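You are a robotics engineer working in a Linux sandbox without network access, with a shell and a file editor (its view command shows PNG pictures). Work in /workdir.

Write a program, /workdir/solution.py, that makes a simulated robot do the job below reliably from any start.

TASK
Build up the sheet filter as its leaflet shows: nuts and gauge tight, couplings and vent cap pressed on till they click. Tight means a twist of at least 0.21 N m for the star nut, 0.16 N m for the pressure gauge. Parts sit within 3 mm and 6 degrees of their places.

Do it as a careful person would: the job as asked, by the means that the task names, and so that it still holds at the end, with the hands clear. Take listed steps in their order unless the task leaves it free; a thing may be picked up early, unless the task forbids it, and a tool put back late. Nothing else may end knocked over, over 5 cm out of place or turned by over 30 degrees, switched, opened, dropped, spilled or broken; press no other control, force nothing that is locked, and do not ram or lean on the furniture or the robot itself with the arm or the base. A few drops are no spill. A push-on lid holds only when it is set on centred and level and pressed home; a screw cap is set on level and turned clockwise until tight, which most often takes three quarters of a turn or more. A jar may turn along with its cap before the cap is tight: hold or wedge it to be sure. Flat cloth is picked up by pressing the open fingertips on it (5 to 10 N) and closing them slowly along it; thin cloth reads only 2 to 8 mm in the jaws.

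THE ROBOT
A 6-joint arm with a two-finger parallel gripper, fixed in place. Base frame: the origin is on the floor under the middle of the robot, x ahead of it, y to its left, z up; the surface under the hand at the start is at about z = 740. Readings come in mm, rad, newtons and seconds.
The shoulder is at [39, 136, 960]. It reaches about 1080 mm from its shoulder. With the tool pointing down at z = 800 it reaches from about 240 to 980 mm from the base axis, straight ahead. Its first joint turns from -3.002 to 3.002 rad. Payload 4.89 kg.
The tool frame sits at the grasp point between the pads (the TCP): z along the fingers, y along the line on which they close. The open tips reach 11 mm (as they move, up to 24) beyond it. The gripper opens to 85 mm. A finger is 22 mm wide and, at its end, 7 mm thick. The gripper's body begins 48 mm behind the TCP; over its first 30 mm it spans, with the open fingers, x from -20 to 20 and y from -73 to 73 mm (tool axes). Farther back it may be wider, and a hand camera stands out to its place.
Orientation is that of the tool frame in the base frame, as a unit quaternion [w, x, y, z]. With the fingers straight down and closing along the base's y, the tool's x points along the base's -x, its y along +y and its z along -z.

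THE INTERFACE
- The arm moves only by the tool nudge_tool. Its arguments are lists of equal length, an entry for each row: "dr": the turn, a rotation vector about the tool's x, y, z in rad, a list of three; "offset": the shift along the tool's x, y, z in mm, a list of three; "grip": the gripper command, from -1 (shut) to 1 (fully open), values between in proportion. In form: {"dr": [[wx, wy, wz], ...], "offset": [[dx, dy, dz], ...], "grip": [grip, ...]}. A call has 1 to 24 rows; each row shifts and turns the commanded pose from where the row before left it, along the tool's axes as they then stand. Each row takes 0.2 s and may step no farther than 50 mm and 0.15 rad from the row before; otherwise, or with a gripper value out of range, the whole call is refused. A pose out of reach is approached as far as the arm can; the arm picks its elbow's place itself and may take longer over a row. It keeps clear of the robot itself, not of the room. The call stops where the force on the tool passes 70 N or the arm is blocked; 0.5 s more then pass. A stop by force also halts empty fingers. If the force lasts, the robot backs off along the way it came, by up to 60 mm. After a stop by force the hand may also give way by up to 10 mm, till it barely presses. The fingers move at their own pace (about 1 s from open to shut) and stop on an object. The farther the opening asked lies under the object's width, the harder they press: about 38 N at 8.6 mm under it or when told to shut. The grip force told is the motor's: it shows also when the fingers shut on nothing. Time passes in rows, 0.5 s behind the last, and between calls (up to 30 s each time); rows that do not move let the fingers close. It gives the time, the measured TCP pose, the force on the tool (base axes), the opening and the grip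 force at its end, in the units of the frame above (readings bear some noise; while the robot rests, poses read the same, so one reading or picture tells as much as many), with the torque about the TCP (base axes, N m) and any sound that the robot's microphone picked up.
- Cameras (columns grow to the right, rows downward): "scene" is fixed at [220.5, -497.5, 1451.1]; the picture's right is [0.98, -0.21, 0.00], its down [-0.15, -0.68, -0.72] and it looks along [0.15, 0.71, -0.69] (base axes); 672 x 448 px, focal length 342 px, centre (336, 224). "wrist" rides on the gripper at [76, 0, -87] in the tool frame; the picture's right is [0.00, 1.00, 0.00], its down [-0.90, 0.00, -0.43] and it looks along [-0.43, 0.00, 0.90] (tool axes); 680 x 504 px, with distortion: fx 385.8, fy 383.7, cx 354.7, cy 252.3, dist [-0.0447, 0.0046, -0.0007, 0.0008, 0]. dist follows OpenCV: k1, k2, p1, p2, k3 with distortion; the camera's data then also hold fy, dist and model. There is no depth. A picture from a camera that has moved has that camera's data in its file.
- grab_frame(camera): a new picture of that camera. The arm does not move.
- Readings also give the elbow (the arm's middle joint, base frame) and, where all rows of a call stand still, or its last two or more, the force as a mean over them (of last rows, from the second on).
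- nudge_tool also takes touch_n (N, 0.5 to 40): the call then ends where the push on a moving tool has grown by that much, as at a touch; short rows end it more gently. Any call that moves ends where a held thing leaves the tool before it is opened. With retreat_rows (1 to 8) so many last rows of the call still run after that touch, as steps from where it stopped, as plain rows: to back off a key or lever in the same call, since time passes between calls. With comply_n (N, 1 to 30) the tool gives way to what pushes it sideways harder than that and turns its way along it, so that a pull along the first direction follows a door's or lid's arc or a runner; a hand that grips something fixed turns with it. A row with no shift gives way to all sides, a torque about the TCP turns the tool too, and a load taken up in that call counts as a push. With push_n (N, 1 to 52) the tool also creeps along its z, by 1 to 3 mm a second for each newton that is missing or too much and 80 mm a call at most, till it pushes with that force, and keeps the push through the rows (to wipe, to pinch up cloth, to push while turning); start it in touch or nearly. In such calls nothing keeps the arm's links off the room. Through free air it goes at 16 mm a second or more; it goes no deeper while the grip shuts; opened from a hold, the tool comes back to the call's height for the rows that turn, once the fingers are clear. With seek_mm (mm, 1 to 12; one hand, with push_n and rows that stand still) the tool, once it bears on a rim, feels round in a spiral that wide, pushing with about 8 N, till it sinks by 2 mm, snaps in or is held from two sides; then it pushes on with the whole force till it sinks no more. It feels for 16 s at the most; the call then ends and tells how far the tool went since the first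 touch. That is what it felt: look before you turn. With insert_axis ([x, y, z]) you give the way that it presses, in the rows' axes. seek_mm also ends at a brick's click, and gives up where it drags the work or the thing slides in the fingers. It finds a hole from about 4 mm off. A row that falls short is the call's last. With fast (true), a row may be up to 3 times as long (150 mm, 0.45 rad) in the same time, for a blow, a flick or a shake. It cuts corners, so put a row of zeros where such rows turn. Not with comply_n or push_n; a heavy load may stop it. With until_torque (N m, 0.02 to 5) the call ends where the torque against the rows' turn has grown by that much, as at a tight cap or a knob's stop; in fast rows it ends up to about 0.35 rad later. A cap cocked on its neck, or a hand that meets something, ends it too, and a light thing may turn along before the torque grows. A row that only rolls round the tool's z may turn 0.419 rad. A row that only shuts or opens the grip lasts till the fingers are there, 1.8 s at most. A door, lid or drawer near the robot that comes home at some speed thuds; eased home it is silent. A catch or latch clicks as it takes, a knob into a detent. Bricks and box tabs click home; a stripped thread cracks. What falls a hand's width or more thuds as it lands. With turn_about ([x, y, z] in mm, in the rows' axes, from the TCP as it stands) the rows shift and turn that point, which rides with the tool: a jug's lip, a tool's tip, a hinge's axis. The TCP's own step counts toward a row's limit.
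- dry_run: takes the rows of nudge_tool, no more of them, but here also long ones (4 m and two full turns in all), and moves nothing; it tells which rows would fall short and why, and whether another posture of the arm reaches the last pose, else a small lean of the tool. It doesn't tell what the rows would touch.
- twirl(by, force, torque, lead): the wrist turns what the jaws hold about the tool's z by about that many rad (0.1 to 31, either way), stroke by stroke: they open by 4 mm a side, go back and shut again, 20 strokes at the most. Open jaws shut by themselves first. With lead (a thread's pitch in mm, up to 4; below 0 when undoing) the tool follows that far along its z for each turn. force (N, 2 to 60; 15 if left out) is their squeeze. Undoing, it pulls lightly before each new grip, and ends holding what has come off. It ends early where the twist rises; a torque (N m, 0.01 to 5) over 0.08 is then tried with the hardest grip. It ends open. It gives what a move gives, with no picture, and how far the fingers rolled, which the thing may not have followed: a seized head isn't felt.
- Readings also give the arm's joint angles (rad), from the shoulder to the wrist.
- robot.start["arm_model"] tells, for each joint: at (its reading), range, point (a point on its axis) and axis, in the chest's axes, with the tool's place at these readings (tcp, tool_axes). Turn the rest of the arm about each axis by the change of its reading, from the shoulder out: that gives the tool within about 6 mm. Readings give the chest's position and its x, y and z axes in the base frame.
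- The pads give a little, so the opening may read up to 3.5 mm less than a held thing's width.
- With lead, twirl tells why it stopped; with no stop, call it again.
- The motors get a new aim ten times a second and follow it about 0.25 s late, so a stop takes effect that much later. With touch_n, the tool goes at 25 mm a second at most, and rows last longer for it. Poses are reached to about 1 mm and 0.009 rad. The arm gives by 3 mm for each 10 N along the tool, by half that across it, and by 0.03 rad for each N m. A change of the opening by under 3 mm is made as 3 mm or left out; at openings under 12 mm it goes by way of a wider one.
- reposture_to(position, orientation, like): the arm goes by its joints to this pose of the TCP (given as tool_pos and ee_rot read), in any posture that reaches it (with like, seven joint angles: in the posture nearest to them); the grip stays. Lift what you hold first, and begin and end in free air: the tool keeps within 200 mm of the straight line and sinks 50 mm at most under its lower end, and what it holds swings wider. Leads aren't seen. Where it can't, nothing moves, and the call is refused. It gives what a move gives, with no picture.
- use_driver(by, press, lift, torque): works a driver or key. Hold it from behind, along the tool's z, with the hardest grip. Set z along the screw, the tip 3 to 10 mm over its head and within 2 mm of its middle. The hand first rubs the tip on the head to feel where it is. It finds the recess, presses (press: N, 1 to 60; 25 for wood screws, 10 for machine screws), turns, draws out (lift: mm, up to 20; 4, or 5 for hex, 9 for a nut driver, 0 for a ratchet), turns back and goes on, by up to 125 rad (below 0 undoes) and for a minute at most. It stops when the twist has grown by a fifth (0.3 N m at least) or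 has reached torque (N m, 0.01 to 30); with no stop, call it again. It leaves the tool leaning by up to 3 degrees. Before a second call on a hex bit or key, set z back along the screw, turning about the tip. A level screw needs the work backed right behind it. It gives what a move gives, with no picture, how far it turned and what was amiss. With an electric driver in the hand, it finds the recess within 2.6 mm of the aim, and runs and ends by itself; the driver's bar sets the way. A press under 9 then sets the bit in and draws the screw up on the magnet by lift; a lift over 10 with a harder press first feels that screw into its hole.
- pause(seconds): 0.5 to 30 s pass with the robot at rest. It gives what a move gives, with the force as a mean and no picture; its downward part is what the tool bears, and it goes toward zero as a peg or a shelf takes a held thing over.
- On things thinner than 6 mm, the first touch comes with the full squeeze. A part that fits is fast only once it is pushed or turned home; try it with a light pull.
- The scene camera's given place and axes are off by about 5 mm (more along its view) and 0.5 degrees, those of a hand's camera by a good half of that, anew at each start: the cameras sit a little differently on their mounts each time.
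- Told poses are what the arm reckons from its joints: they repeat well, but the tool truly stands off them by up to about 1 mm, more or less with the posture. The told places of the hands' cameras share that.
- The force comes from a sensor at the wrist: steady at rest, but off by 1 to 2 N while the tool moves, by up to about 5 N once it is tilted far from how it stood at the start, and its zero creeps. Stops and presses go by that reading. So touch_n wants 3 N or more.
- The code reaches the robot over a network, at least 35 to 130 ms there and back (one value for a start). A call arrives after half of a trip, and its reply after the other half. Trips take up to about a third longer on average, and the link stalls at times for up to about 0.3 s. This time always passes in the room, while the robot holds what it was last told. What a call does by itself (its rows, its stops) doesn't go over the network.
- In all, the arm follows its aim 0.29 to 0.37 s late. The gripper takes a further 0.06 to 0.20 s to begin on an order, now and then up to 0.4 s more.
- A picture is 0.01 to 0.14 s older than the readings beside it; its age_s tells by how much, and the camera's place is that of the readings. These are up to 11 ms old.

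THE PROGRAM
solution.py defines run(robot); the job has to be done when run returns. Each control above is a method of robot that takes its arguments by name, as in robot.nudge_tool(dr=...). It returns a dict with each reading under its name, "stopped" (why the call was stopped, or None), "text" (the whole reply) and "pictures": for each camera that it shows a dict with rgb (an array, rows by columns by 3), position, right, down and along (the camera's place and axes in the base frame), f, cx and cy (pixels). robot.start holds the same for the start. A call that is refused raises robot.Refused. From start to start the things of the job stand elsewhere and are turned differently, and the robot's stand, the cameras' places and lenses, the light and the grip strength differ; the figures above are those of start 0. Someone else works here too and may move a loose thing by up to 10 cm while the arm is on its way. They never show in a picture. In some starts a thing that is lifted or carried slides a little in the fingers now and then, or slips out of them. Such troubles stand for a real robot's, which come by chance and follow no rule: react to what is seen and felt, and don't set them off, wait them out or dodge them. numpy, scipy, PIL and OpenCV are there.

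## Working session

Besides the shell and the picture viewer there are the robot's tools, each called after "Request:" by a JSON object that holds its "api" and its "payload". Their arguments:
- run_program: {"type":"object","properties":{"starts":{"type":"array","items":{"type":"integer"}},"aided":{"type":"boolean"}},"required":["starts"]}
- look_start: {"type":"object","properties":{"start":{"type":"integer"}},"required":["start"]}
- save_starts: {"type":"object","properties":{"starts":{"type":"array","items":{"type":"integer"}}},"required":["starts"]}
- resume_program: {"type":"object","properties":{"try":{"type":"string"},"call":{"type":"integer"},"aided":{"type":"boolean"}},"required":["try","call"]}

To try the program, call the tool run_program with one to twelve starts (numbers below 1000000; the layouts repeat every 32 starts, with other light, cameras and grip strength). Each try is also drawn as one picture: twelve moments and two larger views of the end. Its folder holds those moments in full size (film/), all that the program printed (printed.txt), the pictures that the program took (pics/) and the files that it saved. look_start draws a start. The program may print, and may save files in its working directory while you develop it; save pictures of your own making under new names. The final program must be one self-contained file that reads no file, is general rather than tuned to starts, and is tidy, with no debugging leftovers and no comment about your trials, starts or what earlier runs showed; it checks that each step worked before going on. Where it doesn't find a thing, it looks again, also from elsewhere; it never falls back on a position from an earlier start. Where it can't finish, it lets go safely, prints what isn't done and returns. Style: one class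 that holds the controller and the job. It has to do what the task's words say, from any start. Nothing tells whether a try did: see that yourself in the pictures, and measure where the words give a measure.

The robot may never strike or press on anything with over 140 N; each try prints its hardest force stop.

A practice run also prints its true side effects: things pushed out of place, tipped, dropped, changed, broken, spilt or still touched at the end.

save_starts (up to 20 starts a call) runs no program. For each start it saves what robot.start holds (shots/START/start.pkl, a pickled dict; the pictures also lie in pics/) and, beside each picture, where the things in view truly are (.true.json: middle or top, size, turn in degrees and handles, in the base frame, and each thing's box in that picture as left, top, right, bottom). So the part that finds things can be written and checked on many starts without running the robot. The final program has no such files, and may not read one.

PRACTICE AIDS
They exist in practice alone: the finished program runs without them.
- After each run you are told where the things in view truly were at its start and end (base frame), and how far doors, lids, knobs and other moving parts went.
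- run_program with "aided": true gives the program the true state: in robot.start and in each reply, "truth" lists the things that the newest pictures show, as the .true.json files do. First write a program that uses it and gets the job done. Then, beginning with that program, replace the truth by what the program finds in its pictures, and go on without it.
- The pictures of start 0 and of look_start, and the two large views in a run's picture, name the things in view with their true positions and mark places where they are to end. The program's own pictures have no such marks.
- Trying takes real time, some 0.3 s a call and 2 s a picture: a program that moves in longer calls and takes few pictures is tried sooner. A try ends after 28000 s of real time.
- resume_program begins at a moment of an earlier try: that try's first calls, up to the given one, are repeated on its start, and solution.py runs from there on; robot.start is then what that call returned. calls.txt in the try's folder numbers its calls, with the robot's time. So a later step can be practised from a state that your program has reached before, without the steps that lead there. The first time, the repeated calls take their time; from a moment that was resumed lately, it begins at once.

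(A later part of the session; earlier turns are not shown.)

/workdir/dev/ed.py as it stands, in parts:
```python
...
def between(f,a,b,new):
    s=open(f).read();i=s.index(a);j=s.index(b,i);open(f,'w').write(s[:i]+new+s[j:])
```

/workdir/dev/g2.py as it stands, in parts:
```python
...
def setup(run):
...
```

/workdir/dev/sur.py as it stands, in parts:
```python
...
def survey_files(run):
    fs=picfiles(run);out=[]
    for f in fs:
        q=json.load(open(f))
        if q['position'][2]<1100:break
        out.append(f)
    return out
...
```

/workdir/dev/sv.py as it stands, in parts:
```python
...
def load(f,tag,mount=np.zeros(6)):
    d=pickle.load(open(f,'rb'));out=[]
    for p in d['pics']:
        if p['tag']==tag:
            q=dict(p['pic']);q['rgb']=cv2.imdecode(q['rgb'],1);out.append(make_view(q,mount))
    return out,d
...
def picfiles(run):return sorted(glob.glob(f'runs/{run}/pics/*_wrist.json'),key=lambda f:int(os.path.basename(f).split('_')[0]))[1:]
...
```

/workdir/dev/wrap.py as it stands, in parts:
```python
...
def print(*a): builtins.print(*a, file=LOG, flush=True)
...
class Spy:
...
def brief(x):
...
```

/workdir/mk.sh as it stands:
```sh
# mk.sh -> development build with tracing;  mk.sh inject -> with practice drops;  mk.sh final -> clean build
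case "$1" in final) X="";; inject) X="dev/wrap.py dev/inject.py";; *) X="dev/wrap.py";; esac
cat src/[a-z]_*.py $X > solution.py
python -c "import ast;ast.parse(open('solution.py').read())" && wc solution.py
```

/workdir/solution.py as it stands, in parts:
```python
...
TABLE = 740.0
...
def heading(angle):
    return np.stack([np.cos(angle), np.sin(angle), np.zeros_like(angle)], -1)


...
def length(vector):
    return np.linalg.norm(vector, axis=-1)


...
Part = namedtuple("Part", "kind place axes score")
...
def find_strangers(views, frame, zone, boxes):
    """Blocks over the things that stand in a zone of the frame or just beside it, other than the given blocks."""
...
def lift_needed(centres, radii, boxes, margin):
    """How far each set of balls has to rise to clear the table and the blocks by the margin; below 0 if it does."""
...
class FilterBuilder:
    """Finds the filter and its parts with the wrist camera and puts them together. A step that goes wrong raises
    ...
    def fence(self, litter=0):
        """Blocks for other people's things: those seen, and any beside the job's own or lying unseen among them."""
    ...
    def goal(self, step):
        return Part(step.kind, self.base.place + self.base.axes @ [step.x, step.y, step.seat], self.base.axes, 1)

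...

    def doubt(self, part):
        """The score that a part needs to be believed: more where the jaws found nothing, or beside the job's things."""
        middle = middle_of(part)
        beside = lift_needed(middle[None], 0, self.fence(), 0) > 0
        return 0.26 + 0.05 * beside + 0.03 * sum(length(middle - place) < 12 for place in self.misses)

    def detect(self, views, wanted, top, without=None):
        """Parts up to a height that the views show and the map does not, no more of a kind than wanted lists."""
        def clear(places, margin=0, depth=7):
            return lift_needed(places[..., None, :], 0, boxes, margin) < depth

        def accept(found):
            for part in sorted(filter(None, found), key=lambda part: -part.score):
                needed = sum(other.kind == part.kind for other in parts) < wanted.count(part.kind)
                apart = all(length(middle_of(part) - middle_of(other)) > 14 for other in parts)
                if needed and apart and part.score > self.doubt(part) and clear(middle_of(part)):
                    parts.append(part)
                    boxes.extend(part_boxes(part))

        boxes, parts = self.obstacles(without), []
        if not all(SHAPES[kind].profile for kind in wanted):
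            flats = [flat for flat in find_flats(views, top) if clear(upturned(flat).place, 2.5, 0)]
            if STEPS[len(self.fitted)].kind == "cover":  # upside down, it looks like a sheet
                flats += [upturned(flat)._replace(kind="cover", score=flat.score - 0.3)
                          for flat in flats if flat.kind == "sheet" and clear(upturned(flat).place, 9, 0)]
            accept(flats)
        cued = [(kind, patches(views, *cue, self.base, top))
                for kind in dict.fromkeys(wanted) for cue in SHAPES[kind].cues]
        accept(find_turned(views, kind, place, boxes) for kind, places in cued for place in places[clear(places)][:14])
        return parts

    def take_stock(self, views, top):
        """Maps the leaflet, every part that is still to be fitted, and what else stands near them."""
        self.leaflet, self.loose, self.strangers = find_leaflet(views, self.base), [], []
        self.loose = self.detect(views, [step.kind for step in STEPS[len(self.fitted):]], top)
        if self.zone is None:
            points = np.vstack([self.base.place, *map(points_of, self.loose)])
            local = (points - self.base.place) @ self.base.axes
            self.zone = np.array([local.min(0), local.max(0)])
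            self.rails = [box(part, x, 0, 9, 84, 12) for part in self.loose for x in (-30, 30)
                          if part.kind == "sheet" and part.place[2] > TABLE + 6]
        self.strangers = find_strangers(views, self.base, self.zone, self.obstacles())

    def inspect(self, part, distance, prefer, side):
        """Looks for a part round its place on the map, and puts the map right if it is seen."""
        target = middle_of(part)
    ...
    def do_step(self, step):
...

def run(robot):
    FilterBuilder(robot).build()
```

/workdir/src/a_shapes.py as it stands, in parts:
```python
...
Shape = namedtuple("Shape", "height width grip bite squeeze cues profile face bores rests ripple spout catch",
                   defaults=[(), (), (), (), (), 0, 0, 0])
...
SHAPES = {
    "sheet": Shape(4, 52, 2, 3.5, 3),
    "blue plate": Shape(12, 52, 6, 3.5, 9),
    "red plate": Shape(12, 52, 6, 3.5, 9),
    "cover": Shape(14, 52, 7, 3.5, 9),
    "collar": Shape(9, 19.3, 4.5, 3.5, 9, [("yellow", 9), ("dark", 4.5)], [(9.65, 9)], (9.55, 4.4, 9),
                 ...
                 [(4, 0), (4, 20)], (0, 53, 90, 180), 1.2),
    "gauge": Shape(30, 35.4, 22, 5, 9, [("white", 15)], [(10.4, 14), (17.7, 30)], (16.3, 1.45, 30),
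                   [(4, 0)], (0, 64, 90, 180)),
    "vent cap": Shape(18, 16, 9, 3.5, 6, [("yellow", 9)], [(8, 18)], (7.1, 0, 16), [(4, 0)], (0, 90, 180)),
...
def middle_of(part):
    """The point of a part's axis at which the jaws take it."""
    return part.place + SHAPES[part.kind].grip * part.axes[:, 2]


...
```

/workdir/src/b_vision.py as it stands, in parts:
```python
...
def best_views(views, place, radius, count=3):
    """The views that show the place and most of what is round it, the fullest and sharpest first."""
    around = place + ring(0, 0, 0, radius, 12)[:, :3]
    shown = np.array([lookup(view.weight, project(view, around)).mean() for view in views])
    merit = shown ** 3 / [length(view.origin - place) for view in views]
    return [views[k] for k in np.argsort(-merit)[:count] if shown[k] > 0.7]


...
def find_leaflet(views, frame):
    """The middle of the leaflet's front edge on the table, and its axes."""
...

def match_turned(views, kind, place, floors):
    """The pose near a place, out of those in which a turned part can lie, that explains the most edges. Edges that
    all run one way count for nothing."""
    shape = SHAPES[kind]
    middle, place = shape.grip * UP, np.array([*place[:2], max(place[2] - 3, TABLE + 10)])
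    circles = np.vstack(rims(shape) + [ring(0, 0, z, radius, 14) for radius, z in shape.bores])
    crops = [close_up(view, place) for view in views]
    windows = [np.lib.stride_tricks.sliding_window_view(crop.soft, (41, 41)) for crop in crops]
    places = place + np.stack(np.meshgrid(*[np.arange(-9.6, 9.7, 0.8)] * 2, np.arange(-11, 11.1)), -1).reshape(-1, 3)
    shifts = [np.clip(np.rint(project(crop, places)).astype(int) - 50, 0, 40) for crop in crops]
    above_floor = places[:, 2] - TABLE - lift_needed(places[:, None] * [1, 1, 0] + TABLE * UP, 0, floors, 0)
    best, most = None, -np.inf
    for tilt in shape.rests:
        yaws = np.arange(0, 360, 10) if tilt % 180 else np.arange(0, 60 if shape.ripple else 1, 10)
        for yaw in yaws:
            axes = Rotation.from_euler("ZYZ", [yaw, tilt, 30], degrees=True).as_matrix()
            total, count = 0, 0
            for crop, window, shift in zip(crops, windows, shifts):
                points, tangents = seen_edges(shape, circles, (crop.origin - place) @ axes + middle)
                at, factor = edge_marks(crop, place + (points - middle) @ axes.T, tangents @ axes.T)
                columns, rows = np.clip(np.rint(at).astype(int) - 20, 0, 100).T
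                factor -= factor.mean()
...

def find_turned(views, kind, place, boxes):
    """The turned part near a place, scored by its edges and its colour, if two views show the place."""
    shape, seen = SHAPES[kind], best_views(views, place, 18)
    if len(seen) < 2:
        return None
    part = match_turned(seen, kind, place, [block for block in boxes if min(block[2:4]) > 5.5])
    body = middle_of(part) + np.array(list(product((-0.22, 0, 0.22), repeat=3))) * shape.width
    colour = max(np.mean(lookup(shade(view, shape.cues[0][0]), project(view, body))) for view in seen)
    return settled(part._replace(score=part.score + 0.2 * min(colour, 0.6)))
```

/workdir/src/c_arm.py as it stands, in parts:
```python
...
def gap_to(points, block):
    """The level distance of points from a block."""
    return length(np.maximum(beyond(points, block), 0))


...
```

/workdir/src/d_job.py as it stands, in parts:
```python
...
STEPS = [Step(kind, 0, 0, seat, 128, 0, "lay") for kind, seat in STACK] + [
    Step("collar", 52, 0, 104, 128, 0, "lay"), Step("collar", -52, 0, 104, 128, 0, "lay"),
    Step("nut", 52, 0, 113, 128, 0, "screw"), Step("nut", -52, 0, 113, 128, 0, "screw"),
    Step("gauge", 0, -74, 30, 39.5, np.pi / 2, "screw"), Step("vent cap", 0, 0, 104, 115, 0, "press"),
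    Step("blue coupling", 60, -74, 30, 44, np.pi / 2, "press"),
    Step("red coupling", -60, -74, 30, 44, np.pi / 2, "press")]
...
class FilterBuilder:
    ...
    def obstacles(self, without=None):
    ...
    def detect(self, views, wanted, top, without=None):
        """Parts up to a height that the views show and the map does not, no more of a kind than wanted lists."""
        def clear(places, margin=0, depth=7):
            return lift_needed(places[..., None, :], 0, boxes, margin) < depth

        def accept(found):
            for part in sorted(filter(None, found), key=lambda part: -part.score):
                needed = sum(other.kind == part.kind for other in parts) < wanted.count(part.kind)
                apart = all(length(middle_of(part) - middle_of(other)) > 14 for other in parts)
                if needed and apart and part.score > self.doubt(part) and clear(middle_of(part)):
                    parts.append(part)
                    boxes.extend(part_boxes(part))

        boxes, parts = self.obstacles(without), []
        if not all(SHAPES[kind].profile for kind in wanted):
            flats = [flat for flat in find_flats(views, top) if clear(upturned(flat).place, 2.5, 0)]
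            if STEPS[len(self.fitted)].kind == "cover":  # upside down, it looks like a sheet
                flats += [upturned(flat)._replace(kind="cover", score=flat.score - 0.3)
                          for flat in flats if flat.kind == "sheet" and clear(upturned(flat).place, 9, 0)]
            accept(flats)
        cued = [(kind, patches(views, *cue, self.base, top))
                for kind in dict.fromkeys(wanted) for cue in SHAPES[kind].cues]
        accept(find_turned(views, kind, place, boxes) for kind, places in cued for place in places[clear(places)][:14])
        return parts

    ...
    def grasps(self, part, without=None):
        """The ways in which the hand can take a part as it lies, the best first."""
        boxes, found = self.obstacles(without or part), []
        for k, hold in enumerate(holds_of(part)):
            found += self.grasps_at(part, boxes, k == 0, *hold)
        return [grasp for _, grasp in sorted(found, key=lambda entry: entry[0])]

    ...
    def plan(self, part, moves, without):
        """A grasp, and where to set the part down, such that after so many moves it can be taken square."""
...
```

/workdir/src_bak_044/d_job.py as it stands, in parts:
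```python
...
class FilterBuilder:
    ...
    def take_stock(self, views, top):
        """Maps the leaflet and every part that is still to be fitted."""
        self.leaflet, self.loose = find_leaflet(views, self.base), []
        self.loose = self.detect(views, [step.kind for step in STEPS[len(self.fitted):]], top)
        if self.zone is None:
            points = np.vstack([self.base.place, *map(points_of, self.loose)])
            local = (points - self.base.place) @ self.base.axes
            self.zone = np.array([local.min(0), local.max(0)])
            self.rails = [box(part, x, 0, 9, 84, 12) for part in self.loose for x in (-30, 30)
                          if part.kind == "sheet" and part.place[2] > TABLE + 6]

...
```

```bash
cd /workdir; export OMP_NUM_THREADS=1 OPENBLAS_NUM_THREADS=1; cat > dev/t.py <<'E'
from dev.ed import *
sub(A,'''"gauge": Shape(30, 35.4, 22, 5, 9, [("white", 15)], [(10.4, 14), (17.7, 30)], (16.3, 1.45, 30),
                   [(4, 0)], (0, 64, 90, 180)),''','''"gauge": Shape(30, 35.4, 22, 5, 9, [("white", 15), ("yellow", 15)], [(10.4, 14), (17.7, 30)], (16.3, 1.45, 30),
                   [(4, 0)], (0, 64, 90, 180)),''')
sub(V,'''def match_turned(views, kind, place, floors):
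    """The pose near a place, out of those in which a turned part can lie, that explains the most edges. Edges that
    all run one way count for nothing."""''','''def match_turned(views, kind, place, floors, tilts):
    """The pose of a turned part near a place, at one of the tilts, that explains the most edges. Edges that all run
    one way count for nothing."""''')
sub(V,'    for tilt in shape.rests:\n','    for tilt in tilts:\n')
between(V,'def find_turned(views, kind, place, boxes):','    body = middle_of(part) +','''def find_turned(views, kind, place, boxes, may_lean):
    """The turned part near a place, scored by its edges and its colour, if two views show the place. It lies as it
    would on a bare table, unless it may lean on a block and is matched clearly better so."""
    shape, seen = SHAPES[kind], best_views(views, place, 18)
    if len(seen) < 2:
        return None
    floors = [block for block in boxes if min(block[2:4]) > 5.5]
    part = match_turned(seen, kind, place, floors, shape.rests)
    if may_lean and min(gap_to(place, block) for block in boxes) < 28:
        tilts = [tilt for tilt in range(20, min(max(shape.rests) + 40, 170), 9)
                 if all(abs(tilt - rest) > 10 for rest in shape.rests)]
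        leaning = match_turned(seen, kind, place, floors, tilts)
        part = leaning if leaning.score > part.score + 0.04 else part
''')
sub(J,'''        boxes, parts = self.obstacles(without), []
''','''        boxes, parts, sought = self.obstacles(without), [], STEPS[len(self.fitted)].kind
''')
sub(J,'''            if STEPS[len(self.fitted)].kind == "cover":  # upside''','''            if sought == "cover":  # upside''')
sub(J,'''        accept(find_turned(views, kind, place, boxes) for kind, places in cued for place in places[clear(places)][:14])
''','''        accept(find_turned(views, kind, place, boxes, self.setbacks > 0 and kind == sought)
               for kind, places in cued for place in places[clear(places)][:14])
''')
E
python -m dev.t
cat > dev/g3.py <<'E'
from dev.g2 import *
from dev.pl import brief
run,pt,near=CASES[int(sys.argv[1])];pt=np.array(pt,float)
b,fs,groups,h=setup(run);b.setbacks=1
V=[pic(f,b.mount) for f in fs[:len(survey_files(run))]];b.leaflet=find_leaflet(V,b.base)
pickle.dump(dict(base=tuple(b.base),leaflet=tuple(b.leaflet),mount=b.mount,zone=b.zone,rails=b.rails),open(f'dev/{run}.pkl','wb'))
for a,e in [near]+groups[:2]:
    V=[pic(f,b.mount) for f in fs[a:e]];t=time.time()
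    F=b.detect(V,['gauge']*4,144);print(a,[brief(p) for p in F],round(time.time()-t),flush=True)
    if a==near[0]:
        p=F[0];b.loose=[p];t=time.time();G=b.grasps(p);print(len(G),brief(G))
        for m in range(3):
            pl=b.plan(p,m,p);print(m,brief(pl),round(time.time()-t),flush=True)
        b.loose=[]
E
(python -m dev.g3 0 > /tmp/s0.txt 2>&1 &  python -m dev.g3 1 > /tmp/s1.txt 2>&1; wait); cat /tmp/s0.txt /tmp/s1.txt; grep -n grab_frame runs/046_start228/calls.txt | sed -n 63,68p
```

```text
77 ['<gauge [436.8 613.6 773.9] z[ 52 -44 -73] yaw102 s0.31>'] 7
1545 [<G [445.  606.7 776. ] z[ 17 -14 -97] o48 d8.5 p150 sq0> <G [441.4 609.7 776.4] z[   4   -3 -100] o48 d8.2 p140 sq0> <G [443.8 607.7 775.5] z[ 24 -20 -95] o48 d8.8 p155 sq0> <G [448.2 604.1 778.2] z[-16  13 -98] o48 d8.3 p125 sq0>..1545]
0 None 1
1 None 3
2 [<G [446.9 605.1 777.6] z[ -9   8 -99] o48 d9.0 p-130 sq0> [[459.7 545.8 769.9] M]] 5
89 ['<gauge [436.1 615.9 772.3] z[ 51 -60 -62] yaw87 s0.33>', '<gauge [805.3 574.2 770. ] z[ 64 -77   0] yaw40 s0.30>'] 29
136 ['<gauge [436.9 615.1 772.3] z[ 51 -60 -62] yaw87 s0.37>', '<gauge [824.4 572.7 769.9] z[-67 -56 -48] yaw-10 s0.27>'] 23
65 ['<gauge [557.5 571.2 772.3] z[ 60 -51 -62] yaw97 s0.31>'] 4
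1740 [<G [568.5 562.  777.3] z[  -4    3 -100] o48 d9.0 p125 sq0> <G [561.7 567.6 777. ] z[ 16 -13 -98] o48 d8.3 p140 sq0> <G [572.1 558.9 776.9] z[-24  20 -95] o48 d8.1 p-110 sq0> <G [571.5 559.4 777.3] z[  -4    3 -100] o48 d7.1 p125 sq0>..1740]
0 None 1
1 None 3
2 [<G [567.2 563.  777.4] z[   3   -2 -100] o48 d9.1 p-130 sq0> [[442.5 572.2 769.5] M]] 4
77 ['<gauge [1071.4   88.5  765.4] z[-84 -31  44] yaw-107 s0.35>', '<gauge [558.5 571.  772.3] z[ 60 -51 -62] yaw97 s0.31>'] 24
133 ['<gauge [557.9 571.1 772.3] z[ 60 -51 -62] yaw97 s0.37>'] 23
273:273 915.5 s grab_frame
285:285 938.8 s grab_frame
287:287 940.9 s grab_frame
297:297 957.2 s grab_frame
299:299 959.3 s grab_frame
301:301 963.3 s grab_frame
```

```bash
cd /workdir; export OMP_NUM_THREADS=1 OPENBLAS_NUM_THREADS=1; cat > dev/t.py <<'E'
from dev.ed import *
between(J,'    def doubt(self, part):','    def detect(self','''    def doubt(self, part):
        """The score that a part needs to be believed: more among other people's things, or where the jaws found
        nothing."""
        middle = middle_of(part)
        foreign = sum(lift_needed(middle[None], 0, blocks, 0) > 0 for blocks in (self.fence(), self.strangers))
        return 0.26 + (0, 0.05, 0.15)[foreign] + 0.03 * sum(length(middle - place) < 12 for place in self.misses)

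''')
sub(J,'self.leaflet, self.loose, self.strangers = find_leaflet(views, self.base), [], []','self.leaflet, self.loose = find_leaflet(views, self.base), []')
sub(J,'''        self.strangers = find_strangers(views, self.base, self.zone, self.obstacles())
''','''            self.strangers = find_strangers(views, self.base, self.zone, self.obstacles())
        self.strangers = [block for block in self.strangers
                          if all(gap_to(middle_of(part), block) > 0 for part in self.loose)]
''')
E
python -m dev.t; sh mk.sh; python - <<'E'
import pickle,numpy as np
c=pickle.load(open('dev/046_start228.pkl','rb'))
def R(x):
    if isinstance(x,np.ndarray):return 'np.array(%r)'%x.tolist()
    if isinstance(x,tuple):return '('+','.join(map(R,x))+',)'
    if isinstance(x,list):return '['+','.join(map(R,x))+']'
    return repr(x if isinstance(x,str) else float(x))
open('solution.py','a').write(f'''
def run(robot):
    b = FilterBuilder(Spy(robot))
    b.base, b.leaflet, b.mount, b.zone, b.rails = Part(*{R(c['base'])}), Part(*{R(c['leaflet'])}), {R(c['mount'])}, {R(c['zone'])}, {R(c['rails'])}
    b.fitted = [b.goal(x) for x in STEPS[:12]]
    lying = lambda kind, x, y, yaw: Part(kind, np.array([x, y, 750.4]) - 22 * heading(np.radians(yaw)), Rotation.from_euler("ZYZ", [yaw, 90, 0], degrees=True).as_matrix(), 1)
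    b.loose = [Part("gauge", np.array([585.0, 560.0, TABLE]), np.eye(3), np.inf), lying("red coupling", 410, 512, 157), lying("blue coupling", 511, 599, 150)]
    first, fit = [True], b.fit
    def once(step):
        if first:
            first.clear()
            raise RuntimeError("the gauge slipped")
        fit(step)
    b.fit = once
    try:
        b.do_step(STEPS[12])
    except Exception as e:
        print(traceback.format_exc())
    builtins.print('fitted', len(b.fitted))
''')
E
python -c "import ast;ast.parse(open('solution.py').read())"; sed -i 's/^CLOCK_LIMIT, SETBACK_LIMIT = .*/CLOCK_LIMIT, SETBACK_LIMIT = 1700, 3/' solution.py
```

```text
 1559 10893 85803 solution.py
```

Request:
{"api": "resume_program", "payload": {"try": "046_start228", "call": 296}}

```text
start 228: the program ran to its end; ended at 1367 s after 243 calls; force stops 0; side effects: none; picture: runs/047_start228/film.png
truly, at the start (base frame, mm): filter sheet middle [512.0, 442.0, 754.0], turned -45.0 degrees; filter plate middle [880.0, 242.0, 746.0], turned -139.0 degrees; filter sheet middle [570.0, 500.0, 754.0], turned -45.0 degrees; filter plate middle [550.0, 226.0, 746.0], turned -104.0 degrees; filter sheet middle [628.0, 558.0, 754.0], turned -45.0 degrees; filter plate middle [806.0, 9.0, 746.0], turned -171.0 degrees; filter sheet middle [686.0, 616.0, 754.0], turned -45.0 degrees; pressure cover middle [846.0, 418.0, 752.0], turned -23.0 degrees; thrust collar middle [685.0, 176.0, 744.0], turned 121.0 degrees; thrust collar middle [991.0, 158.0, 744.0], turned 136.0 degrees; star nut middle [1067.0, 285.0, 750.0], turned -99.0 degrees; star nut middle [888.0, 82.0, 750.0], turned -139.0 degrees; pressure gauge middle [696.0, 729.0, 755.0], turned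 -149.0 degrees; hose coupling middle [410.0, 512.0, 750.0], turned 157.0 degrees; hose coupling middle [511.0, 599.0, 750.0], turned 150.0 degrees; sheet rest middle [599.0, 529.0, 746.0], turned -45.0 degrees
truly, at the end (base frame, mm): filter sheet middle [739.0, 386.0, 812.0], turned -45.0 degrees; filter plate middle [739.0, 386.0, 788.0], turned 135.0 degrees; filter sheet middle [739.0, 386.0, 780.0], turned -45.0 degrees; filter plate middle [739.0, 385.0, 804.0], turned 135.0 degrees; filter sheet middle [739.0, 386.0, 828.0], turned -45.0 degrees; filter plate middle [739.0, 386.0, 820.0], turned 135.0 degrees; filter sheet middle [740.0, 385.0, 796.0], turned -45.0 degrees; pressure cover middle [739.0, 386.0, 842.0], turned -45.0 degrees; star nut middle [776.0, 349.0, 863.0], turned -143.0 degrees; star nut middle [702.0, 422.0, 863.0], turned -149.0 degrees; pressure gauge middle [686.0, 333.0, 785.0], turned -114.0 degrees; hose coupling middle [410.0, 512.0, 750.0], turned 157.0 degrees; sheet rest middle [600.0, 529.0, 746.0], turned -45.0 degrees; filter leaflet middle [942.0, 563.0, 873.0], turned -45.0 degrees
fitted 13
```

```bash
cd /workdir; sh mk.sh final; awk 'length>120{print FILENAME": "FNR": "length}' solution.py; grep -v "^      #" runs/047_start228/log.txt | cut -c1-260; ls -la --time-style=full-iso runs/047_start228 | head; ls -la --time-style=full-iso runs/047_start228/pics | sed -n '4,6p;$p'; ps aux --sort=-%cpu | head -4 | cut -c1-160
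```

```text
 1485 10418 81273 solution.py
gauge: the gauge slipped
  recover() #0-2 pic0-0 t=959 cpu=0.0 ->  
  inspect(<gauge [585. 560. 740.] z[  0   0 100] yaw0 sinf> 120 M [0. 0. 1.]) #2-6 pic0-2 t=965 cpu=4.4 -> <gauge [558.5 570.4 772.3] z[ 60 -51 -62] yaw97 sinf> 
  take(<gauge [558.5 570.4 772.3] z[ 60 -51 -62] yaw97 sinf> <G [572.6 558.7 777.3] z[  -4    3 -100] o48 d7.1 p-125 sq0>) #6-10 pic2-2 t=979 cpu=0.1 ->  w=35.1
  set_down([471.1 545.3 772.9] M) #10-15 pic2-2 t=987 cpu=0.1 ->  
  inspect(<gauge [461.4 551.  759.6] z[ 87 -50   0] yaw60 sinf> 120 M [0. 0. 1.]) #15-21 pic2-4 t=998 cpu=1.8 -> <gauge [461.6 550.7 757.7] z[ 87 -50   0] yaw60 sinf> 
  take(<gauge [461.6 550.7 757.7] z[ 87 -50   0] yaw60 sinf> <G [494.5 531.7 771.9] z[-56  32 -77] o48 d7.6 p-50 sq0>) #21-26 pic4-4 t=1012 cpu=0.1 ->  w=35.1
  set_down([466.1 539.9 778. ] M) #26-31 pic4-4 t=1022 cpu=0.1 ->  
  inspect(<gauge [480.2 539.8 746. ] z[  0   0 100] yaw30 sinf> 120 M [0. 0. 1.]) #31-36 pic4-6 t=1030 cpu=2.2 -> <gauge [481.2 540.3 740. ] z[  0   0 100] yaw30 sinf> 
  take(<gauge [481.2 540.3 740. ] z[  0   0 100] yaw30 sinf> <G [481.2 540.3 780.6] z[   0    0 -100] o48 d11.0 p0 sq1>) #36-40 pic6-6 t=1039 cpu=0.0 ->  w=35.1
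  put_on(gauge) #40-41 RAISED the gauge slipped out of the fingers
gauge: the gauge slipped out of the fingers
  recover() #41-43 pic6-6 t=1043 cpu=0.0 ->  
  inspect(<gauge [519.8 501.6 740. ] z[  0   0 100] yaw34 sinf> 120 M [0. 0. 1.]) #43-48 pic6-8 t=1048 cpu=3.9 -> <gauge [479.4 537.7 749.7] z[-58  69  44] yaw-177 sinf> 
  inspect(<gauge [479.4 537.7 749.7] z[-58  69  44] yaw-177 sinf> 120 M [0. 0. 1.]) #48-52 pic8-10 t=1057 cpu=4.0 -> <gauge [479.9 538.7 749.7] z[-58  69  44] yaw-177 sinf> 
  take(<gauge [479.9 538.7 749.7] z[-58  69  44] yaw-177 sinf> <G [460.2 562.2 777.8] z[ 10 -12 -99] o48 d8.3 p55 sq0>) #52-56 pic10-10 t=1068 cpu=0.0 ->  w=35.7
  set_down([436.7 579.1 779.9] M) #56-57 RAISED the gauge slipped out of the fingers
gauge: the gauge slipped out of the fingers
  recover() #57-59 pic10-10 t=1072 cpu=0.0 ->  
  inspect(<gauge [461.1 552.7 740. ] z[-38  55  74] yaw166 sinf> 120 M [0. 0. 1.]) #59-64 pic10-12 t=1077 cpu=2.5 -> <gauge [423.8 604.3 770. ] z[   0    0 -100] yaw150 sinf> 
  inspect(<gauge [423.8 604.3 770. ] z[   0    0 -100] yaw150 sinf> 120 M [0. 0. 1.]) #64-68 pic12-14 t=1086 cpu=2.5 -> <gauge [423.9 604.7 770. ] z[   0    0 -100] yaw150 sinf> 
  take(<gauge [423.9 604.7 770. ] z[   0    0 -100] yaw150 sinf> <G [420.2 594.6 766.5] z[ 20  54 -82] o48 d8.2 p145 sq0>) #68-72 pic14-14 t=1101 cpu=0.1 ->  w=35.1
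  set_down([426.  607.2 768.4] M) #72-77 pic14-14 t=1112 cpu=0.1 ->  
  inspect(<gauge [425.3 610.6 758.5] z[ 25 -97   0] yaw-165 sinf> 120 M [0. 0. 1.]) #77-82 pic14-16 t=1121 cpu=4.0 -> <gauge [424.3 611.  757.7] z[ 34 -94   0] yaw20 sinf> 
  take(<gauge [424.3 611.  757.7] z[ 34 -94   0] yaw20 sinf> <G [435.9 579.1 771.9] z[-22  60 -77] o48 d7.3 p50 sq0>) #82-86 pic16-16 t=1132 cpu=0.1 ->  w=35.7
  set_down([470.3 550.  774. ] M) #86-91 pic16-16 t=1140 cpu=0.1 ->  
  inspect(<gauge [480.2 539.3 740.6] z[  0   0 100] yaw-15 sinf> 120 M [0. 0. 1.]) #91-96 pic16-18 t=1148 cpu=3.5 -> <gauge [480.6 540.1 740. ] z[  0   0 100] yaw30 sinf> 
  take(<gauge [480.6 540.1 740. ] z[  0   0 100] yaw30 sinf> <G [480.6 540.1 780.6] z[   0    0 -100] o48 d11.0 p0 sq1>) #96-100 pic18-18 t=1159 cpu=0.1 ->  w=35.7
  measure_hold() #101-102 pic18-19 t=1163 cpu=0.1 ->  <gauge [-0.4 -0.1 40.6] z[   0    0 -100] yaw0 sinf>
  put_on(gauge) #100-105 pic18-19 t=1171 cpu=0.2 -> <gauge [686.9 334.7 773.4] z[ -1   0 100] yaw-135 sinf> 
  screw_gauge(gauge) #105-237 pic19-19 t=1359 cpu=0.4 ->  
  feel_top(gauge) #239-242 pic19-19 t=1366 cpu=0.1 -> -0.79 
  screw_home(gauge) #105-243 pic19-19 t=1367 cpu=0.5 ->  
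  do_step(gauge) #0-243 pic0-19 t=1367 cpu=42.9 ->  
total 1856
drwxr-xr-x   4 agent agent    4096 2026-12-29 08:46:58.772928553 +0000 .
drwxr-xr-x 171 agent agent    4096 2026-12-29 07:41:22.005096736 +0000 ..
-rw-r--r--   1 agent agent   12432 1970-01-01 00:00:00.000000000 +0000 calls.txt
drwxr-xr-x   2 agent agent    4096 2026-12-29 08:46:58.716928555 +0000 film
-rw-r--r--   1 agent agent 1764841 1970-01-01 00:00:00.000000000 +0000 film.png
-rw-r--r--   1 agent agent    5917 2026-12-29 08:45:46.788931628 +0000 log.txt
drwxr-xr-x   2 agent agent    4096 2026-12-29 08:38:14.708860089 +0000 pics
-rw-r--r--   1 agent agent      10 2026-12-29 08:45:46.788931628 +0000 printed.txt
-rw-r--r--   1 agent agent   88478 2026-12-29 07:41:22.010515335 +0000 solution.py
-rw-r--r-- 1 agent agent    276 1970-01-01 00:00:00.000000000 +0000 346_wrist.json
-rw-r--r-- 1 agent agent 522262 1970-01-01 00:00:00.000000000 +0000 346_wrist.png
-rw-r--r-- 1 agent agent    275 1970-01-01 00:00:00.000000000 +0000 348_wrist.json
-rw-r--r-- 1 agent agent 504581 1970-01-01 00:00:00.000000000 +0000 447_wrist.png
USER       PID %CPU %MEM    VSZ   RSS TTY      STAT START   TIME COMMAND
root         1  0.4  0.3  66792 14432 ?        S<Ll Dec27  10:13 /process_api --firecracker-init --addr 0.0.0.0:2024 --max-ws-buffer-size 32768 --block-local-co
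root      2191  0.1  0.0      0     0 ?        I    08:31   0:01 [kdamond.0]
```

```bash
cd /workdir; export OMP_NUM_THREADS=1 OPENBLAS_NUM_THREADS=1; cp -r src src_bak_048; cp solution.py old/solution_048.py; cat > dev/g4.py <<'E'
from dev.sv import *
half=int(sys.argv[1]);t0=time.time();n=0;worst={}
for d in sorted(glob.glob('runs/03[479]_start*/log.txt'))[::-1][half::2]:
    run=d.split('/')[1]
    if not os.path.exists(f'runs/{run}/cal.pkl'):continue
    c=pickle.load(open(f'runs/{run}/cal.pkl','rb'));fs=picfiles(run)
    for l in open(d):
        m=re.match(r'  inspect\(<([a-z ]+) .*> 120 .* pic(\d+)-(\d+) .*-> <[a-z ]+ \[([^\]]*)\] z\[([^\]]*)\]',l)
        if not m or not SHAPES[m[1]].profile or int(m[3])-int(m[2])!=2:continue
        k=m[1];sh=SHAPES[k];z=np.array(m[5].split(),float)/100;mid=np.array(m[4].split(),float)+sh.grip*z
        V=[pic(f,c['mount']) for f in fs[int(m[2]):int(m[3])]]
        a=match_turned(V,k,mid+[0,0,3],[],sh.rests)
        tilts=[t for t in range(20,min(max(sh.rests)+40,170),9) if all(abs(t-r)>10 for r in sh.rests)]
        b=match_turned(V,k,mid+[0,0,3],[],tilts)
        worst.setdefault(k,[]).append(round(float(b.score-a.score),2))
        if time.time()-t0>100:break
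    if time.time()-t0>100:break
for k,v in worst.items():print(k,len(v),sorted(v)[-5:])
E
(timeout 140 python -m dev.g4 0 > /tmp/s0.txt 2>&1 &  timeout 140 python -m dev.g4 1 > /tmp/s1.txt 2>&1; wait); cat /tmp/s0.txt /tmp/s1.txt; free -m
```

```text
collar 14 [-0.05, -0.03, -0.03, -0.03, 0.0]
nut 14 [-0.08, -0.07, -0.07, -0.05, -0.04]
gauge 7 [-0.14, -0.13, -0.13, -0.1, -0.09]
vent cap 5 [-0.14, -0.13, -0.1, -0.04, -0.03]
blue coupling 12 [-0.13, -0.09, -0.08, -0.07, -0.07]
red coupling 10 [-0.05, -0.05, -0.03, -0.01, -0.01]
collar 9 [-0.07, -0.06, -0.05, -0.05, -0.04]
nut 10 [-0.13, -0.12, -0.12, -0.12, -0.11]
gauge 5 [-0.18, -0.17, -0.17, -0.13, -0.13]
vent cap 4 [-0.14, -0.11, -0.1, -0.09]
blue coupling 9 [-0.13, -0.13, -0.05, -0.01, 0.05]
red coupling 9 [-0.17, -0.1, -0.06, -0.03, 0.02]
               total        used        free      shared  buff/cache   available
Mem:            3984         401        3387          13         458        3583
Swap:              0           0           0
```

```bash
cd /workdir; sed -i 's/leaning.score > part.score + 0.04/leaning.score > part.score + 0.06/' src/b_vision.py; sh mk.sh final; cp -r src/. src_bak_048/; cp solution.py old/solution_048.py; diff old/solution_045.py solution.py; grep -nE "open\(|pickle|truth|LOG" solution.py; md5sum solution.py
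```

```text
 1485 10418 81273 solution.py
78c78
<     "gauge": Shape(30, 35.4, 22, 5, 9, [("white", 15)], [(10.4, 14), (17.7, 30)], (16.3, 1.45, 30),
---
>     "gauge": Shape(30, 35.4, 22, 5, 9, [("white", 15), ("yellow", 15)], [(10.4, 14), (17.7, 30)], (16.3, 1.45, 30),
481,483c481,483
< def match_turned(views, kind, place, floors):
<     """The pose near a place, out of those in which a turned part can lie, that explains the most edges. Edges that
<     all run one way count for nothing."""
---
> def match_turned(views, kind, place, floors, tilts):
>     """The pose of a turned part near a place, at one of the tilts, that explains the most edges. Edges that all run
>     one way count for nothing."""
493c493
<     for tilt in shape.rests:
---
>     for tilt in tilts:
514,515c514,516
< def find_turned(views, kind, place, boxes):
<     """The turned part near a place, scored by its edges and its colour, if two views show the place."""
---
> def find_turned(views, kind, place, boxes, may_lean):
>     """The turned part near a place, scored by its edges and its colour, if two views show the place. It lies as it
>     would on a bare table, unless it may lean on a block and is matched clearly better so."""
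519c520,526
<     part = match_turned(seen, kind, place, [block for block in boxes if min(block[2:4]) > 5.5])
---
>     floors = [block for block in boxes if min(block[2:4]) > 5.5]
>     part = match_turned(seen, kind, place, floors, shape.rests)
>     if may_lean and min(gap_to(place, block) for block in boxes) < 28:
>         tilts = [tilt for tilt in range(20, min(max(shape.rests) + 40, 170), 9)
>                  if all(abs(tilt - rest) > 10 for rest in shape.rests)]
>         leaning = match_turned(seen, kind, place, floors, tilts)
>         part = leaning if leaning.score > part.score + 0.06 else part
977c984,985
<         """The score that a part needs to be believed: more where the jaws found nothing, or beside the job's things."""
---
>         """The score that a part needs to be believed: more among other people's things, or where the jaws found
>         nothing."""
979,980c987,988
<         beside = lift_needed(middle[None], 0, self.fence(), 0) > 0
<         return 0.26 + 0.05 * beside + 0.03 * sum(length(middle - place) < 12 for place in self.misses)
---
>         foreign = sum(lift_needed(middle[None], 0, blocks, 0) > 0 for blocks in (self.fence(), self.strangers))
>         return 0.26 + (0, 0.05, 0.15)[foreign] + 0.03 * sum(length(middle - place) < 12 for place in self.misses)
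995c1003
<         boxes, parts = self.obstacles(without), []
---
>         boxes, parts, sought = self.obstacles(without), [], STEPS[len(self.fitted)].kind
998c1006
<             if STEPS[len(self.fitted)].kind == "cover":  # upside down, it looks like a sheet
---
>             if sought == "cover":  # upside down, it looks like a sheet
1004c1012,1013
<         accept(find_turned(views, kind, place, boxes) for kind, places in cued for place in places[clear(places)][:14])
---
>         accept(find_turned(views, kind, place, boxes, self.setbacks > 0 and kind == sought)
>                for kind, places in cued for place in places[clear(places)][:14])
1009c1018
<         self.leaflet, self.loose, self.strangers = find_leaflet(views, self.base), [], []
---
>         self.leaflet, self.loose = find_leaflet(views, self.base), []
1017c1026,1028
<         self.strangers = find_strangers(views, self.base, self.zone, self.obstacles())
---
>             self.strangers = find_strangers(views, self.base, self.zone, self.obstacles())
>         self.strangers = [block for block in self.strangers
>                           if all(gap_to(middle_of(part), block) > 0 for part in self.loose)]
7d1aec19c9e30b5c6edf743bf85dc745  solution.py
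```

Request:
{"api": "run_program", "payload": {"starts": [257,260,232,233]}}

```text
start 257: the program ran to its end; ended at 1423 s after 538 calls; force stops 0; side effects: none; picture: runs/048_start257/film.png
truly, at the start (base frame, mm): filter sheet middle [344.0, 542.0, 754.0], turned -48.0 degrees; filter plate middle [595.0, 215.0, 746.0], turned 176.0 degrees; filter sheet middle [405.0, 597.0, 754.0], turned -48.0 degrees; filter plate middle [694.0, 291.0, 746.0], turned -46.0 degrees; filter sheet middle [466.0, 652.0, 754.0], turned -48.0 degrees; filter plate middle [797.0, 351.0, 746.0], turned -40.0 degrees; filter sheet middle [527.0, 706.0, 754.0], turned -48.0 degrees; pressure cover middle [866.0, 421.0, 752.0], turned -43.0 degrees; thrust collar middle [700.0, 559.0, 744.0], turned 56.0 degrees; star nut middle [819.0, 160.0, 750.0], turned -71.0 degrees; star nut middle [939.0, 317.0, 750.0], turned -39.0 degrees; pressure gauge middle [345.0, 724.0, 755.0], turned 126.0 degrees; hose coupling middle [602.0, 624.0, 750.0], turned -60.0 degrees; hose coupling middle [466.0, 435.0, 750.0], turned 2.0 degrees; vent cap middle [583.0, 733.0, 749.0], turned -123.0 degrees
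truly, at the end (base frame, mm): filter sheet middle [633.0, 492.0, 828.0], turned 135.0 degrees; filter plate middle [633.0, 492.0, 820.0], turned 135.0 degrees; filter sheet middle [633.0, 492.0, 796.0], turned 135.0 degrees; filter plate middle [632.0, 492.0, 804.0], turned -45.0 degrees; filter sheet middle [632.0, 492.0, 780.0], turned 135.0 degrees; filter plate middle [633.0, 493.0, 788.0], turned -45.0 degrees; filter sheet middle [633.0, 492.0, 812.0], turned 135.0 degrees; pressure cover middle [634.0, 492.0, 842.0], turned -45.0 degrees; thrust collar middle [596.0, 529.0, 848.0], turned 157.0 degrees; thrust collar middle [669.0, 455.0, 848.0], turned 23.0 degrees; star nut middle [596.0, 528.0, 863.0], turned -68.0 degrees; star nut middle [669.0, 455.0, 863.0], turned -63.0 degrees; pressure gauge middle [580.0, 439.0, 785.0], turned 90.0 degrees; hose coupling middle [538.0, 482.0, 792.0], turned 163.0 degrees; hose coupling middle [623.0, 397.0, 792.0], turned -150.0 degrees; vent cap middle [634.0, 492.0, 853.0], turned 143.0 degrees
blue plate: the jaws did not close on the blue plate
The filter is built up.

start 260: the program ran to its end; ended at 2552 s after 806 calls; force stops 1, the hardest at 70 N; side effects: none; picture: runs/048_start260/film.png
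truly, at the start (base frame, mm): filter sheet middle [513.0, 442.0, 754.0], turned -45.0 degrees; filter plate middle [880.0, 241.0, 746.0], turned -139.0 degrees; filter sheet middle [571.0, 500.0, 754.0], turned -45.0 degrees; filter plate middle [551.0, 226.0, 746.0], turned -104.0 degrees; filter sheet middle [629.0, 558.0, 754.0], turned -45.0 degrees; filter plate middle [806.0, 9.0, 746.0], turned -171.0 degrees; filter sheet middle [687.0, 616.0, 754.0], turned -45.0 degrees; pressure cover middle [846.0, 418.0, 752.0], turned -23.0 degrees; thrust collar middle [685.0, 176.0, 744.0], turned 121.0 degrees; thrust collar middle [991.0, 157.0, 744.0], turned 136.0 degrees; star nut middle [1067.0, 284.0, 750.0], turned -99.0 degrees; star nut middle [888.0, 82.0, 750.0], turned -139.0 degrees; pressure gauge middle [696.0, 728.0, 755.0], turned -149.0 degrees; hose coupling middle [410.0, 512.0, 750.0], turned 157.0 degrees; hose coupling middle [511.0, 599.0, 750.0], turned 150.0 degrees; vent cap middle [313.0, 501.0, 749.0], turned -176.0 degrees
truly, at the end (base frame, mm): filter sheet middle [739.0, 385.0, 780.0], turned -45.0 degrees; filter plate middle [739.0, 386.0, 788.0], turned 135.0 degrees; filter sheet middle [740.0, 385.0, 812.0], turned -45.0 degrees; filter plate middle [738.0, 385.0, 804.0], turned 135.0 degrees; filter sheet middle [739.0, 385.0, 828.0], turned -45.0 degrees; filter plate middle [739.0, 385.0, 820.0], turned 135.0 degrees; filter sheet middle [739.0, 386.0, 796.0], turned -45.0 degrees; pressure cover middle [739.0, 386.0, 842.0], turned -45.0 degrees; thrust collar middle [775.0, 348.0, 848.0], turned 67.0 degrees; thrust collar middle [702.0, 422.0, 848.0], turned 82.0 degrees; star nut middle [776.0, 349.0, 863.0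], turned -141.0 degrees; star nut middle [678.0, 191.0, 750.0], turned -59.0 degrees; pressure gauge middle [696.0, 728.0, 755.0], turned -149.0 degrees; hose coupling middle [410.0, 512.0, 750.0], turned 157.0 degrees; hose coupling middle [511.0, 599.0, 750.0], turned 150.0 degrees; vent cap middle [313.0, 501.0, 749.0], turned -176.0 degrees
blue plate: the blue plate slipped out of the fingers
collar: the jaws did not close on the collar
nut: the nut is not home
nut: the nut slipped out of the fingers
nut: the nut slipped out of the fingers
nut: the nut slipped out of the fingers
nut: the arm did not get where it was sent: stopped in row 3: the force on the tool passed its limit at 70 N (the readings are from after the stop); the commanded pose is now the measured one
nut: the nut slipped out of the fingers
nut: the nut slipped out of the fingers
nut: the nut slipped out of the fingers
nut: the nut slipped out of the fingers
nut: the nut slipped out of the fingers
nut: the nut slipped out of the fingers
nut: the nut did not go over its post
nut: the arm did not get where it was sent: out of reach
nut: the nut did not go over its post
Stopped: the nut could not be fitted. Not fitted: nut, nut, gauge, vent cap, blue coupling, red coupling

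start 232: the program ran to its end; ended at 1327 s after 503 calls; force stops 0; side effects: none; picture: runs/048_start232/film.png
truly, at the start (base frame, mm): filter sheet middle [401.0, 490.0, 754.0], turned -52.0 degrees; filter plate middle [787.0, 96.0, 746.0], turned 134.0 degrees; filter sheet middle [465.0, 540.0, 754.0], turned -52.0 degrees; filter plate middle [766.0, 399.0, 746.0], turned 138.0 degrees; filter sheet middle [529.0, 591.0, 754.0], turned -52.0 degrees; filter plate middle [599.0, 160.0, 746.0], turned -131.0 degrees; filter sheet middle [593.0, 642.0, 754.0], turned -52.0 degrees; pressure cover middle [939.0, 240.0, 752.0], turned 54.0 degrees; thrust collar middle [713.0, 197.0, 744.0], turned -54.0 degrees; thrust collar middle [833.0, 423.0, 744.0], turned 25.0 degrees; star nut middle [760.0, 293.0, 750.0], turned -118.0 degrees; star nut middle [787.0, 213.0, 750.0], turned 58.0 degrees; pressure gauge middle [345.0, 434.0, 755.0], turned 83.0 degrees; hose coupling middle [464.0, 661.0, 750.0], turned 39.0 degrees
truly, at the end (base frame, mm): filter sheet middle [633.0, 421.0, 780.0], turned 135.0 degrees; filter plate middle [633.0, 421.0, 788.0], turned 135.0 degrees; filter sheet middle [633.0, 422.0, 796.0], turned 135.0 degrees; filter plate middle [633.0, 421.0, 804.0], turned 135.0 degrees; filter sheet middle [633.0, 421.0, 812.0], turned 135.0 degrees; filter plate middle [633.0, 422.0, 820.0], turned 135.0 degrees; filter sheet middle [633.0, 421.0, 828.0], turned 135.0 degrees; pressure cover middle [632.0, 421.0, 842.0], turned -45.0 degrees; thrust collar middle [596.0, 458.0, 848.0], turned -113.0 degrees; thrust collar middle [669.0, 384.0, 848.0], turned -40.0 degrees; star nut middle [670.0, 384.0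, 863.0], turned -145.0 degrees; star nut middle [596.0, 457.0, 863.0], turned 26.0 degrees; pressure gauge middle [581.0, 368.0, 785.0], turned 94.0 degrees; hose coupling middle [538.0, 411.0, 792.0], turned -130.0 degrees; hose coupling middle [623.0, 326.0, 792.0], turned 14.0 degrees; vent cap middle [632.0, 421.0, 853.0], turned 101.0 degrees
The filter is built up.

start 233: the program ran to its end; ended at 1413 s after 503 calls; force stops 0; side effects: none; picture: runs/048_start233/film.png
truly, at the start (base frame, mm): filter sheet middle [350.0, 399.0, 754.0], turned -49.0 degrees; filter plate middle [662.0, 395.0, 746.0], turned -40.0 degrees; filter sheet middle [412.0, 453.0, 754.0], turned -49.0 degrees; filter plate middle [705.0, -92.0, 746.0], turned -47.0 degrees; filter sheet middle [474.0, 506.0, 754.0], turned -49.0 degrees; filter plate middle [466.0, 34.0, 746.0], turned 54.0 degrees; filter sheet middle [536.0, 560.0, 754.0], turned -49.0 degrees; pressure cover middle [791.0, 265.0, 752.0], turned -14.0 degrees; thrust collar middle [937.0, 225.0, 744.0], turned 94.0 degrees; thrust collar middle [809.0, 24.0, 744.0], turned -129.0 degrees; star nut middle [649.0, 77.0, 750.0], turned -4.0 degrees; star nut middle [859.0, 109.0, 750.0], turned 121.0 degrees; pressure gauge middle [427.0, 200.0, 755.0], turned 117.0 degrees; hose coupling middle [357.0, 268.0, 750.0], turned 124.0 degrees
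truly, at the end (base frame, mm): filter sheet middle [597.0, 315.0, 780.0], turned -45.0 degrees; filter plate middle [597.0, 315.0, 788.0], turned -45.0 degrees; filter sheet middle [598.0, 316.0, 796.0], turned -45.0 degrees; filter plate middle [597.0, 315.0, 804.0], turned -45.0 degrees; filter sheet middle [598.0, 315.0, 828.0], turned -45.0 degrees; filter plate middle [598.0, 316.0, 820.0], turned -45.0 degrees; filter sheet middle [597.0, 315.0, 812.0], turned -45.0 degrees; pressure cover middle [597.0, 315.0, 842.0], turned -45.0 degrees; thrust collar middle [560.0, 352.0, 848.0], turned 38.0 degrees; thrust collar middle [634.0, 278.0, 848.0], turned -157.0 degrees; star nut middle [634.0, 278.0, 863.0], turned -18.0 degrees; star nut middle [561.0, 351.0, 863.0], turned 84.0 degrees; pressure gauge middle [545.0, 262.0, 785.0], turned 160.0 degrees; hose coupling middle [503.0, 305.0, 792.0], turned -58.0 degrees; hose coupling middle [588.0, 220.0, 792.0], turned -35.0 degrees; vent cap middle [597.0, 315.0, 853.0], turned 160.0 degrees
The filter is built up.
```

```bash
cd /workdir; md5sum solution.py runs/048_start260/solution.py; grep -n -B1 -A9 twirl runs/048_start260/calls.txt | cut -d: -f2- | tr '\n' ';' | cut -c1-900; echo; grep twirl runs/048_start232/calls.txt runs/046_start228/calls.txt
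```

```text
7d1aec19c9e30b5c6edf743bf85dc745  solution.py
7d1aec19c9e30b5c6edf743bf85dc745  runs/048_start260/solution.py
257-257 546.9 s nudge_tool;258 600.3 s twirl;259 663.9 s twirl;260 714.7 s twirl;261-261 716.2 s nudge_tool;262-262 717.1 s nudge_tool;263-263 720.5 s nudge_tool;264-264 722.0 s nudge_tool;265-265 724.0 s nudge_tool;266-266 725.1 s nudge_tool;267-267 726.4 s nudge_tool;268-268 727.3 s nudge_tool;269-269 734.1 s nudge_tool;

runs/048_start232/calls.txt:216 556.5 s twirl
runs/048_start232/calls.txt:217 613.6 s twirl
runs/048_start232/calls.txt:218 666.0 s twirl
runs/048_start232/calls.txt:238 769.7 s twirl
runs/048_start232/calls.txt:239 825.7 s twirl
runs/048_start232/calls.txt:240 875.8 s twirl
runs/046_start228/calls.txt:238 567.4 s twirl
runs/046_start228/calls.txt:239 631.5 s twirl
runs/046_start228/calls.txt:240 682.0 s twirl
runs/046_start228/calls.txt:261 787.3 s twirl
runs/046_start228/calls.txt:262 844.2 s twirl
runs/046_start228/calls.txt:263 895.1 s twirl
```

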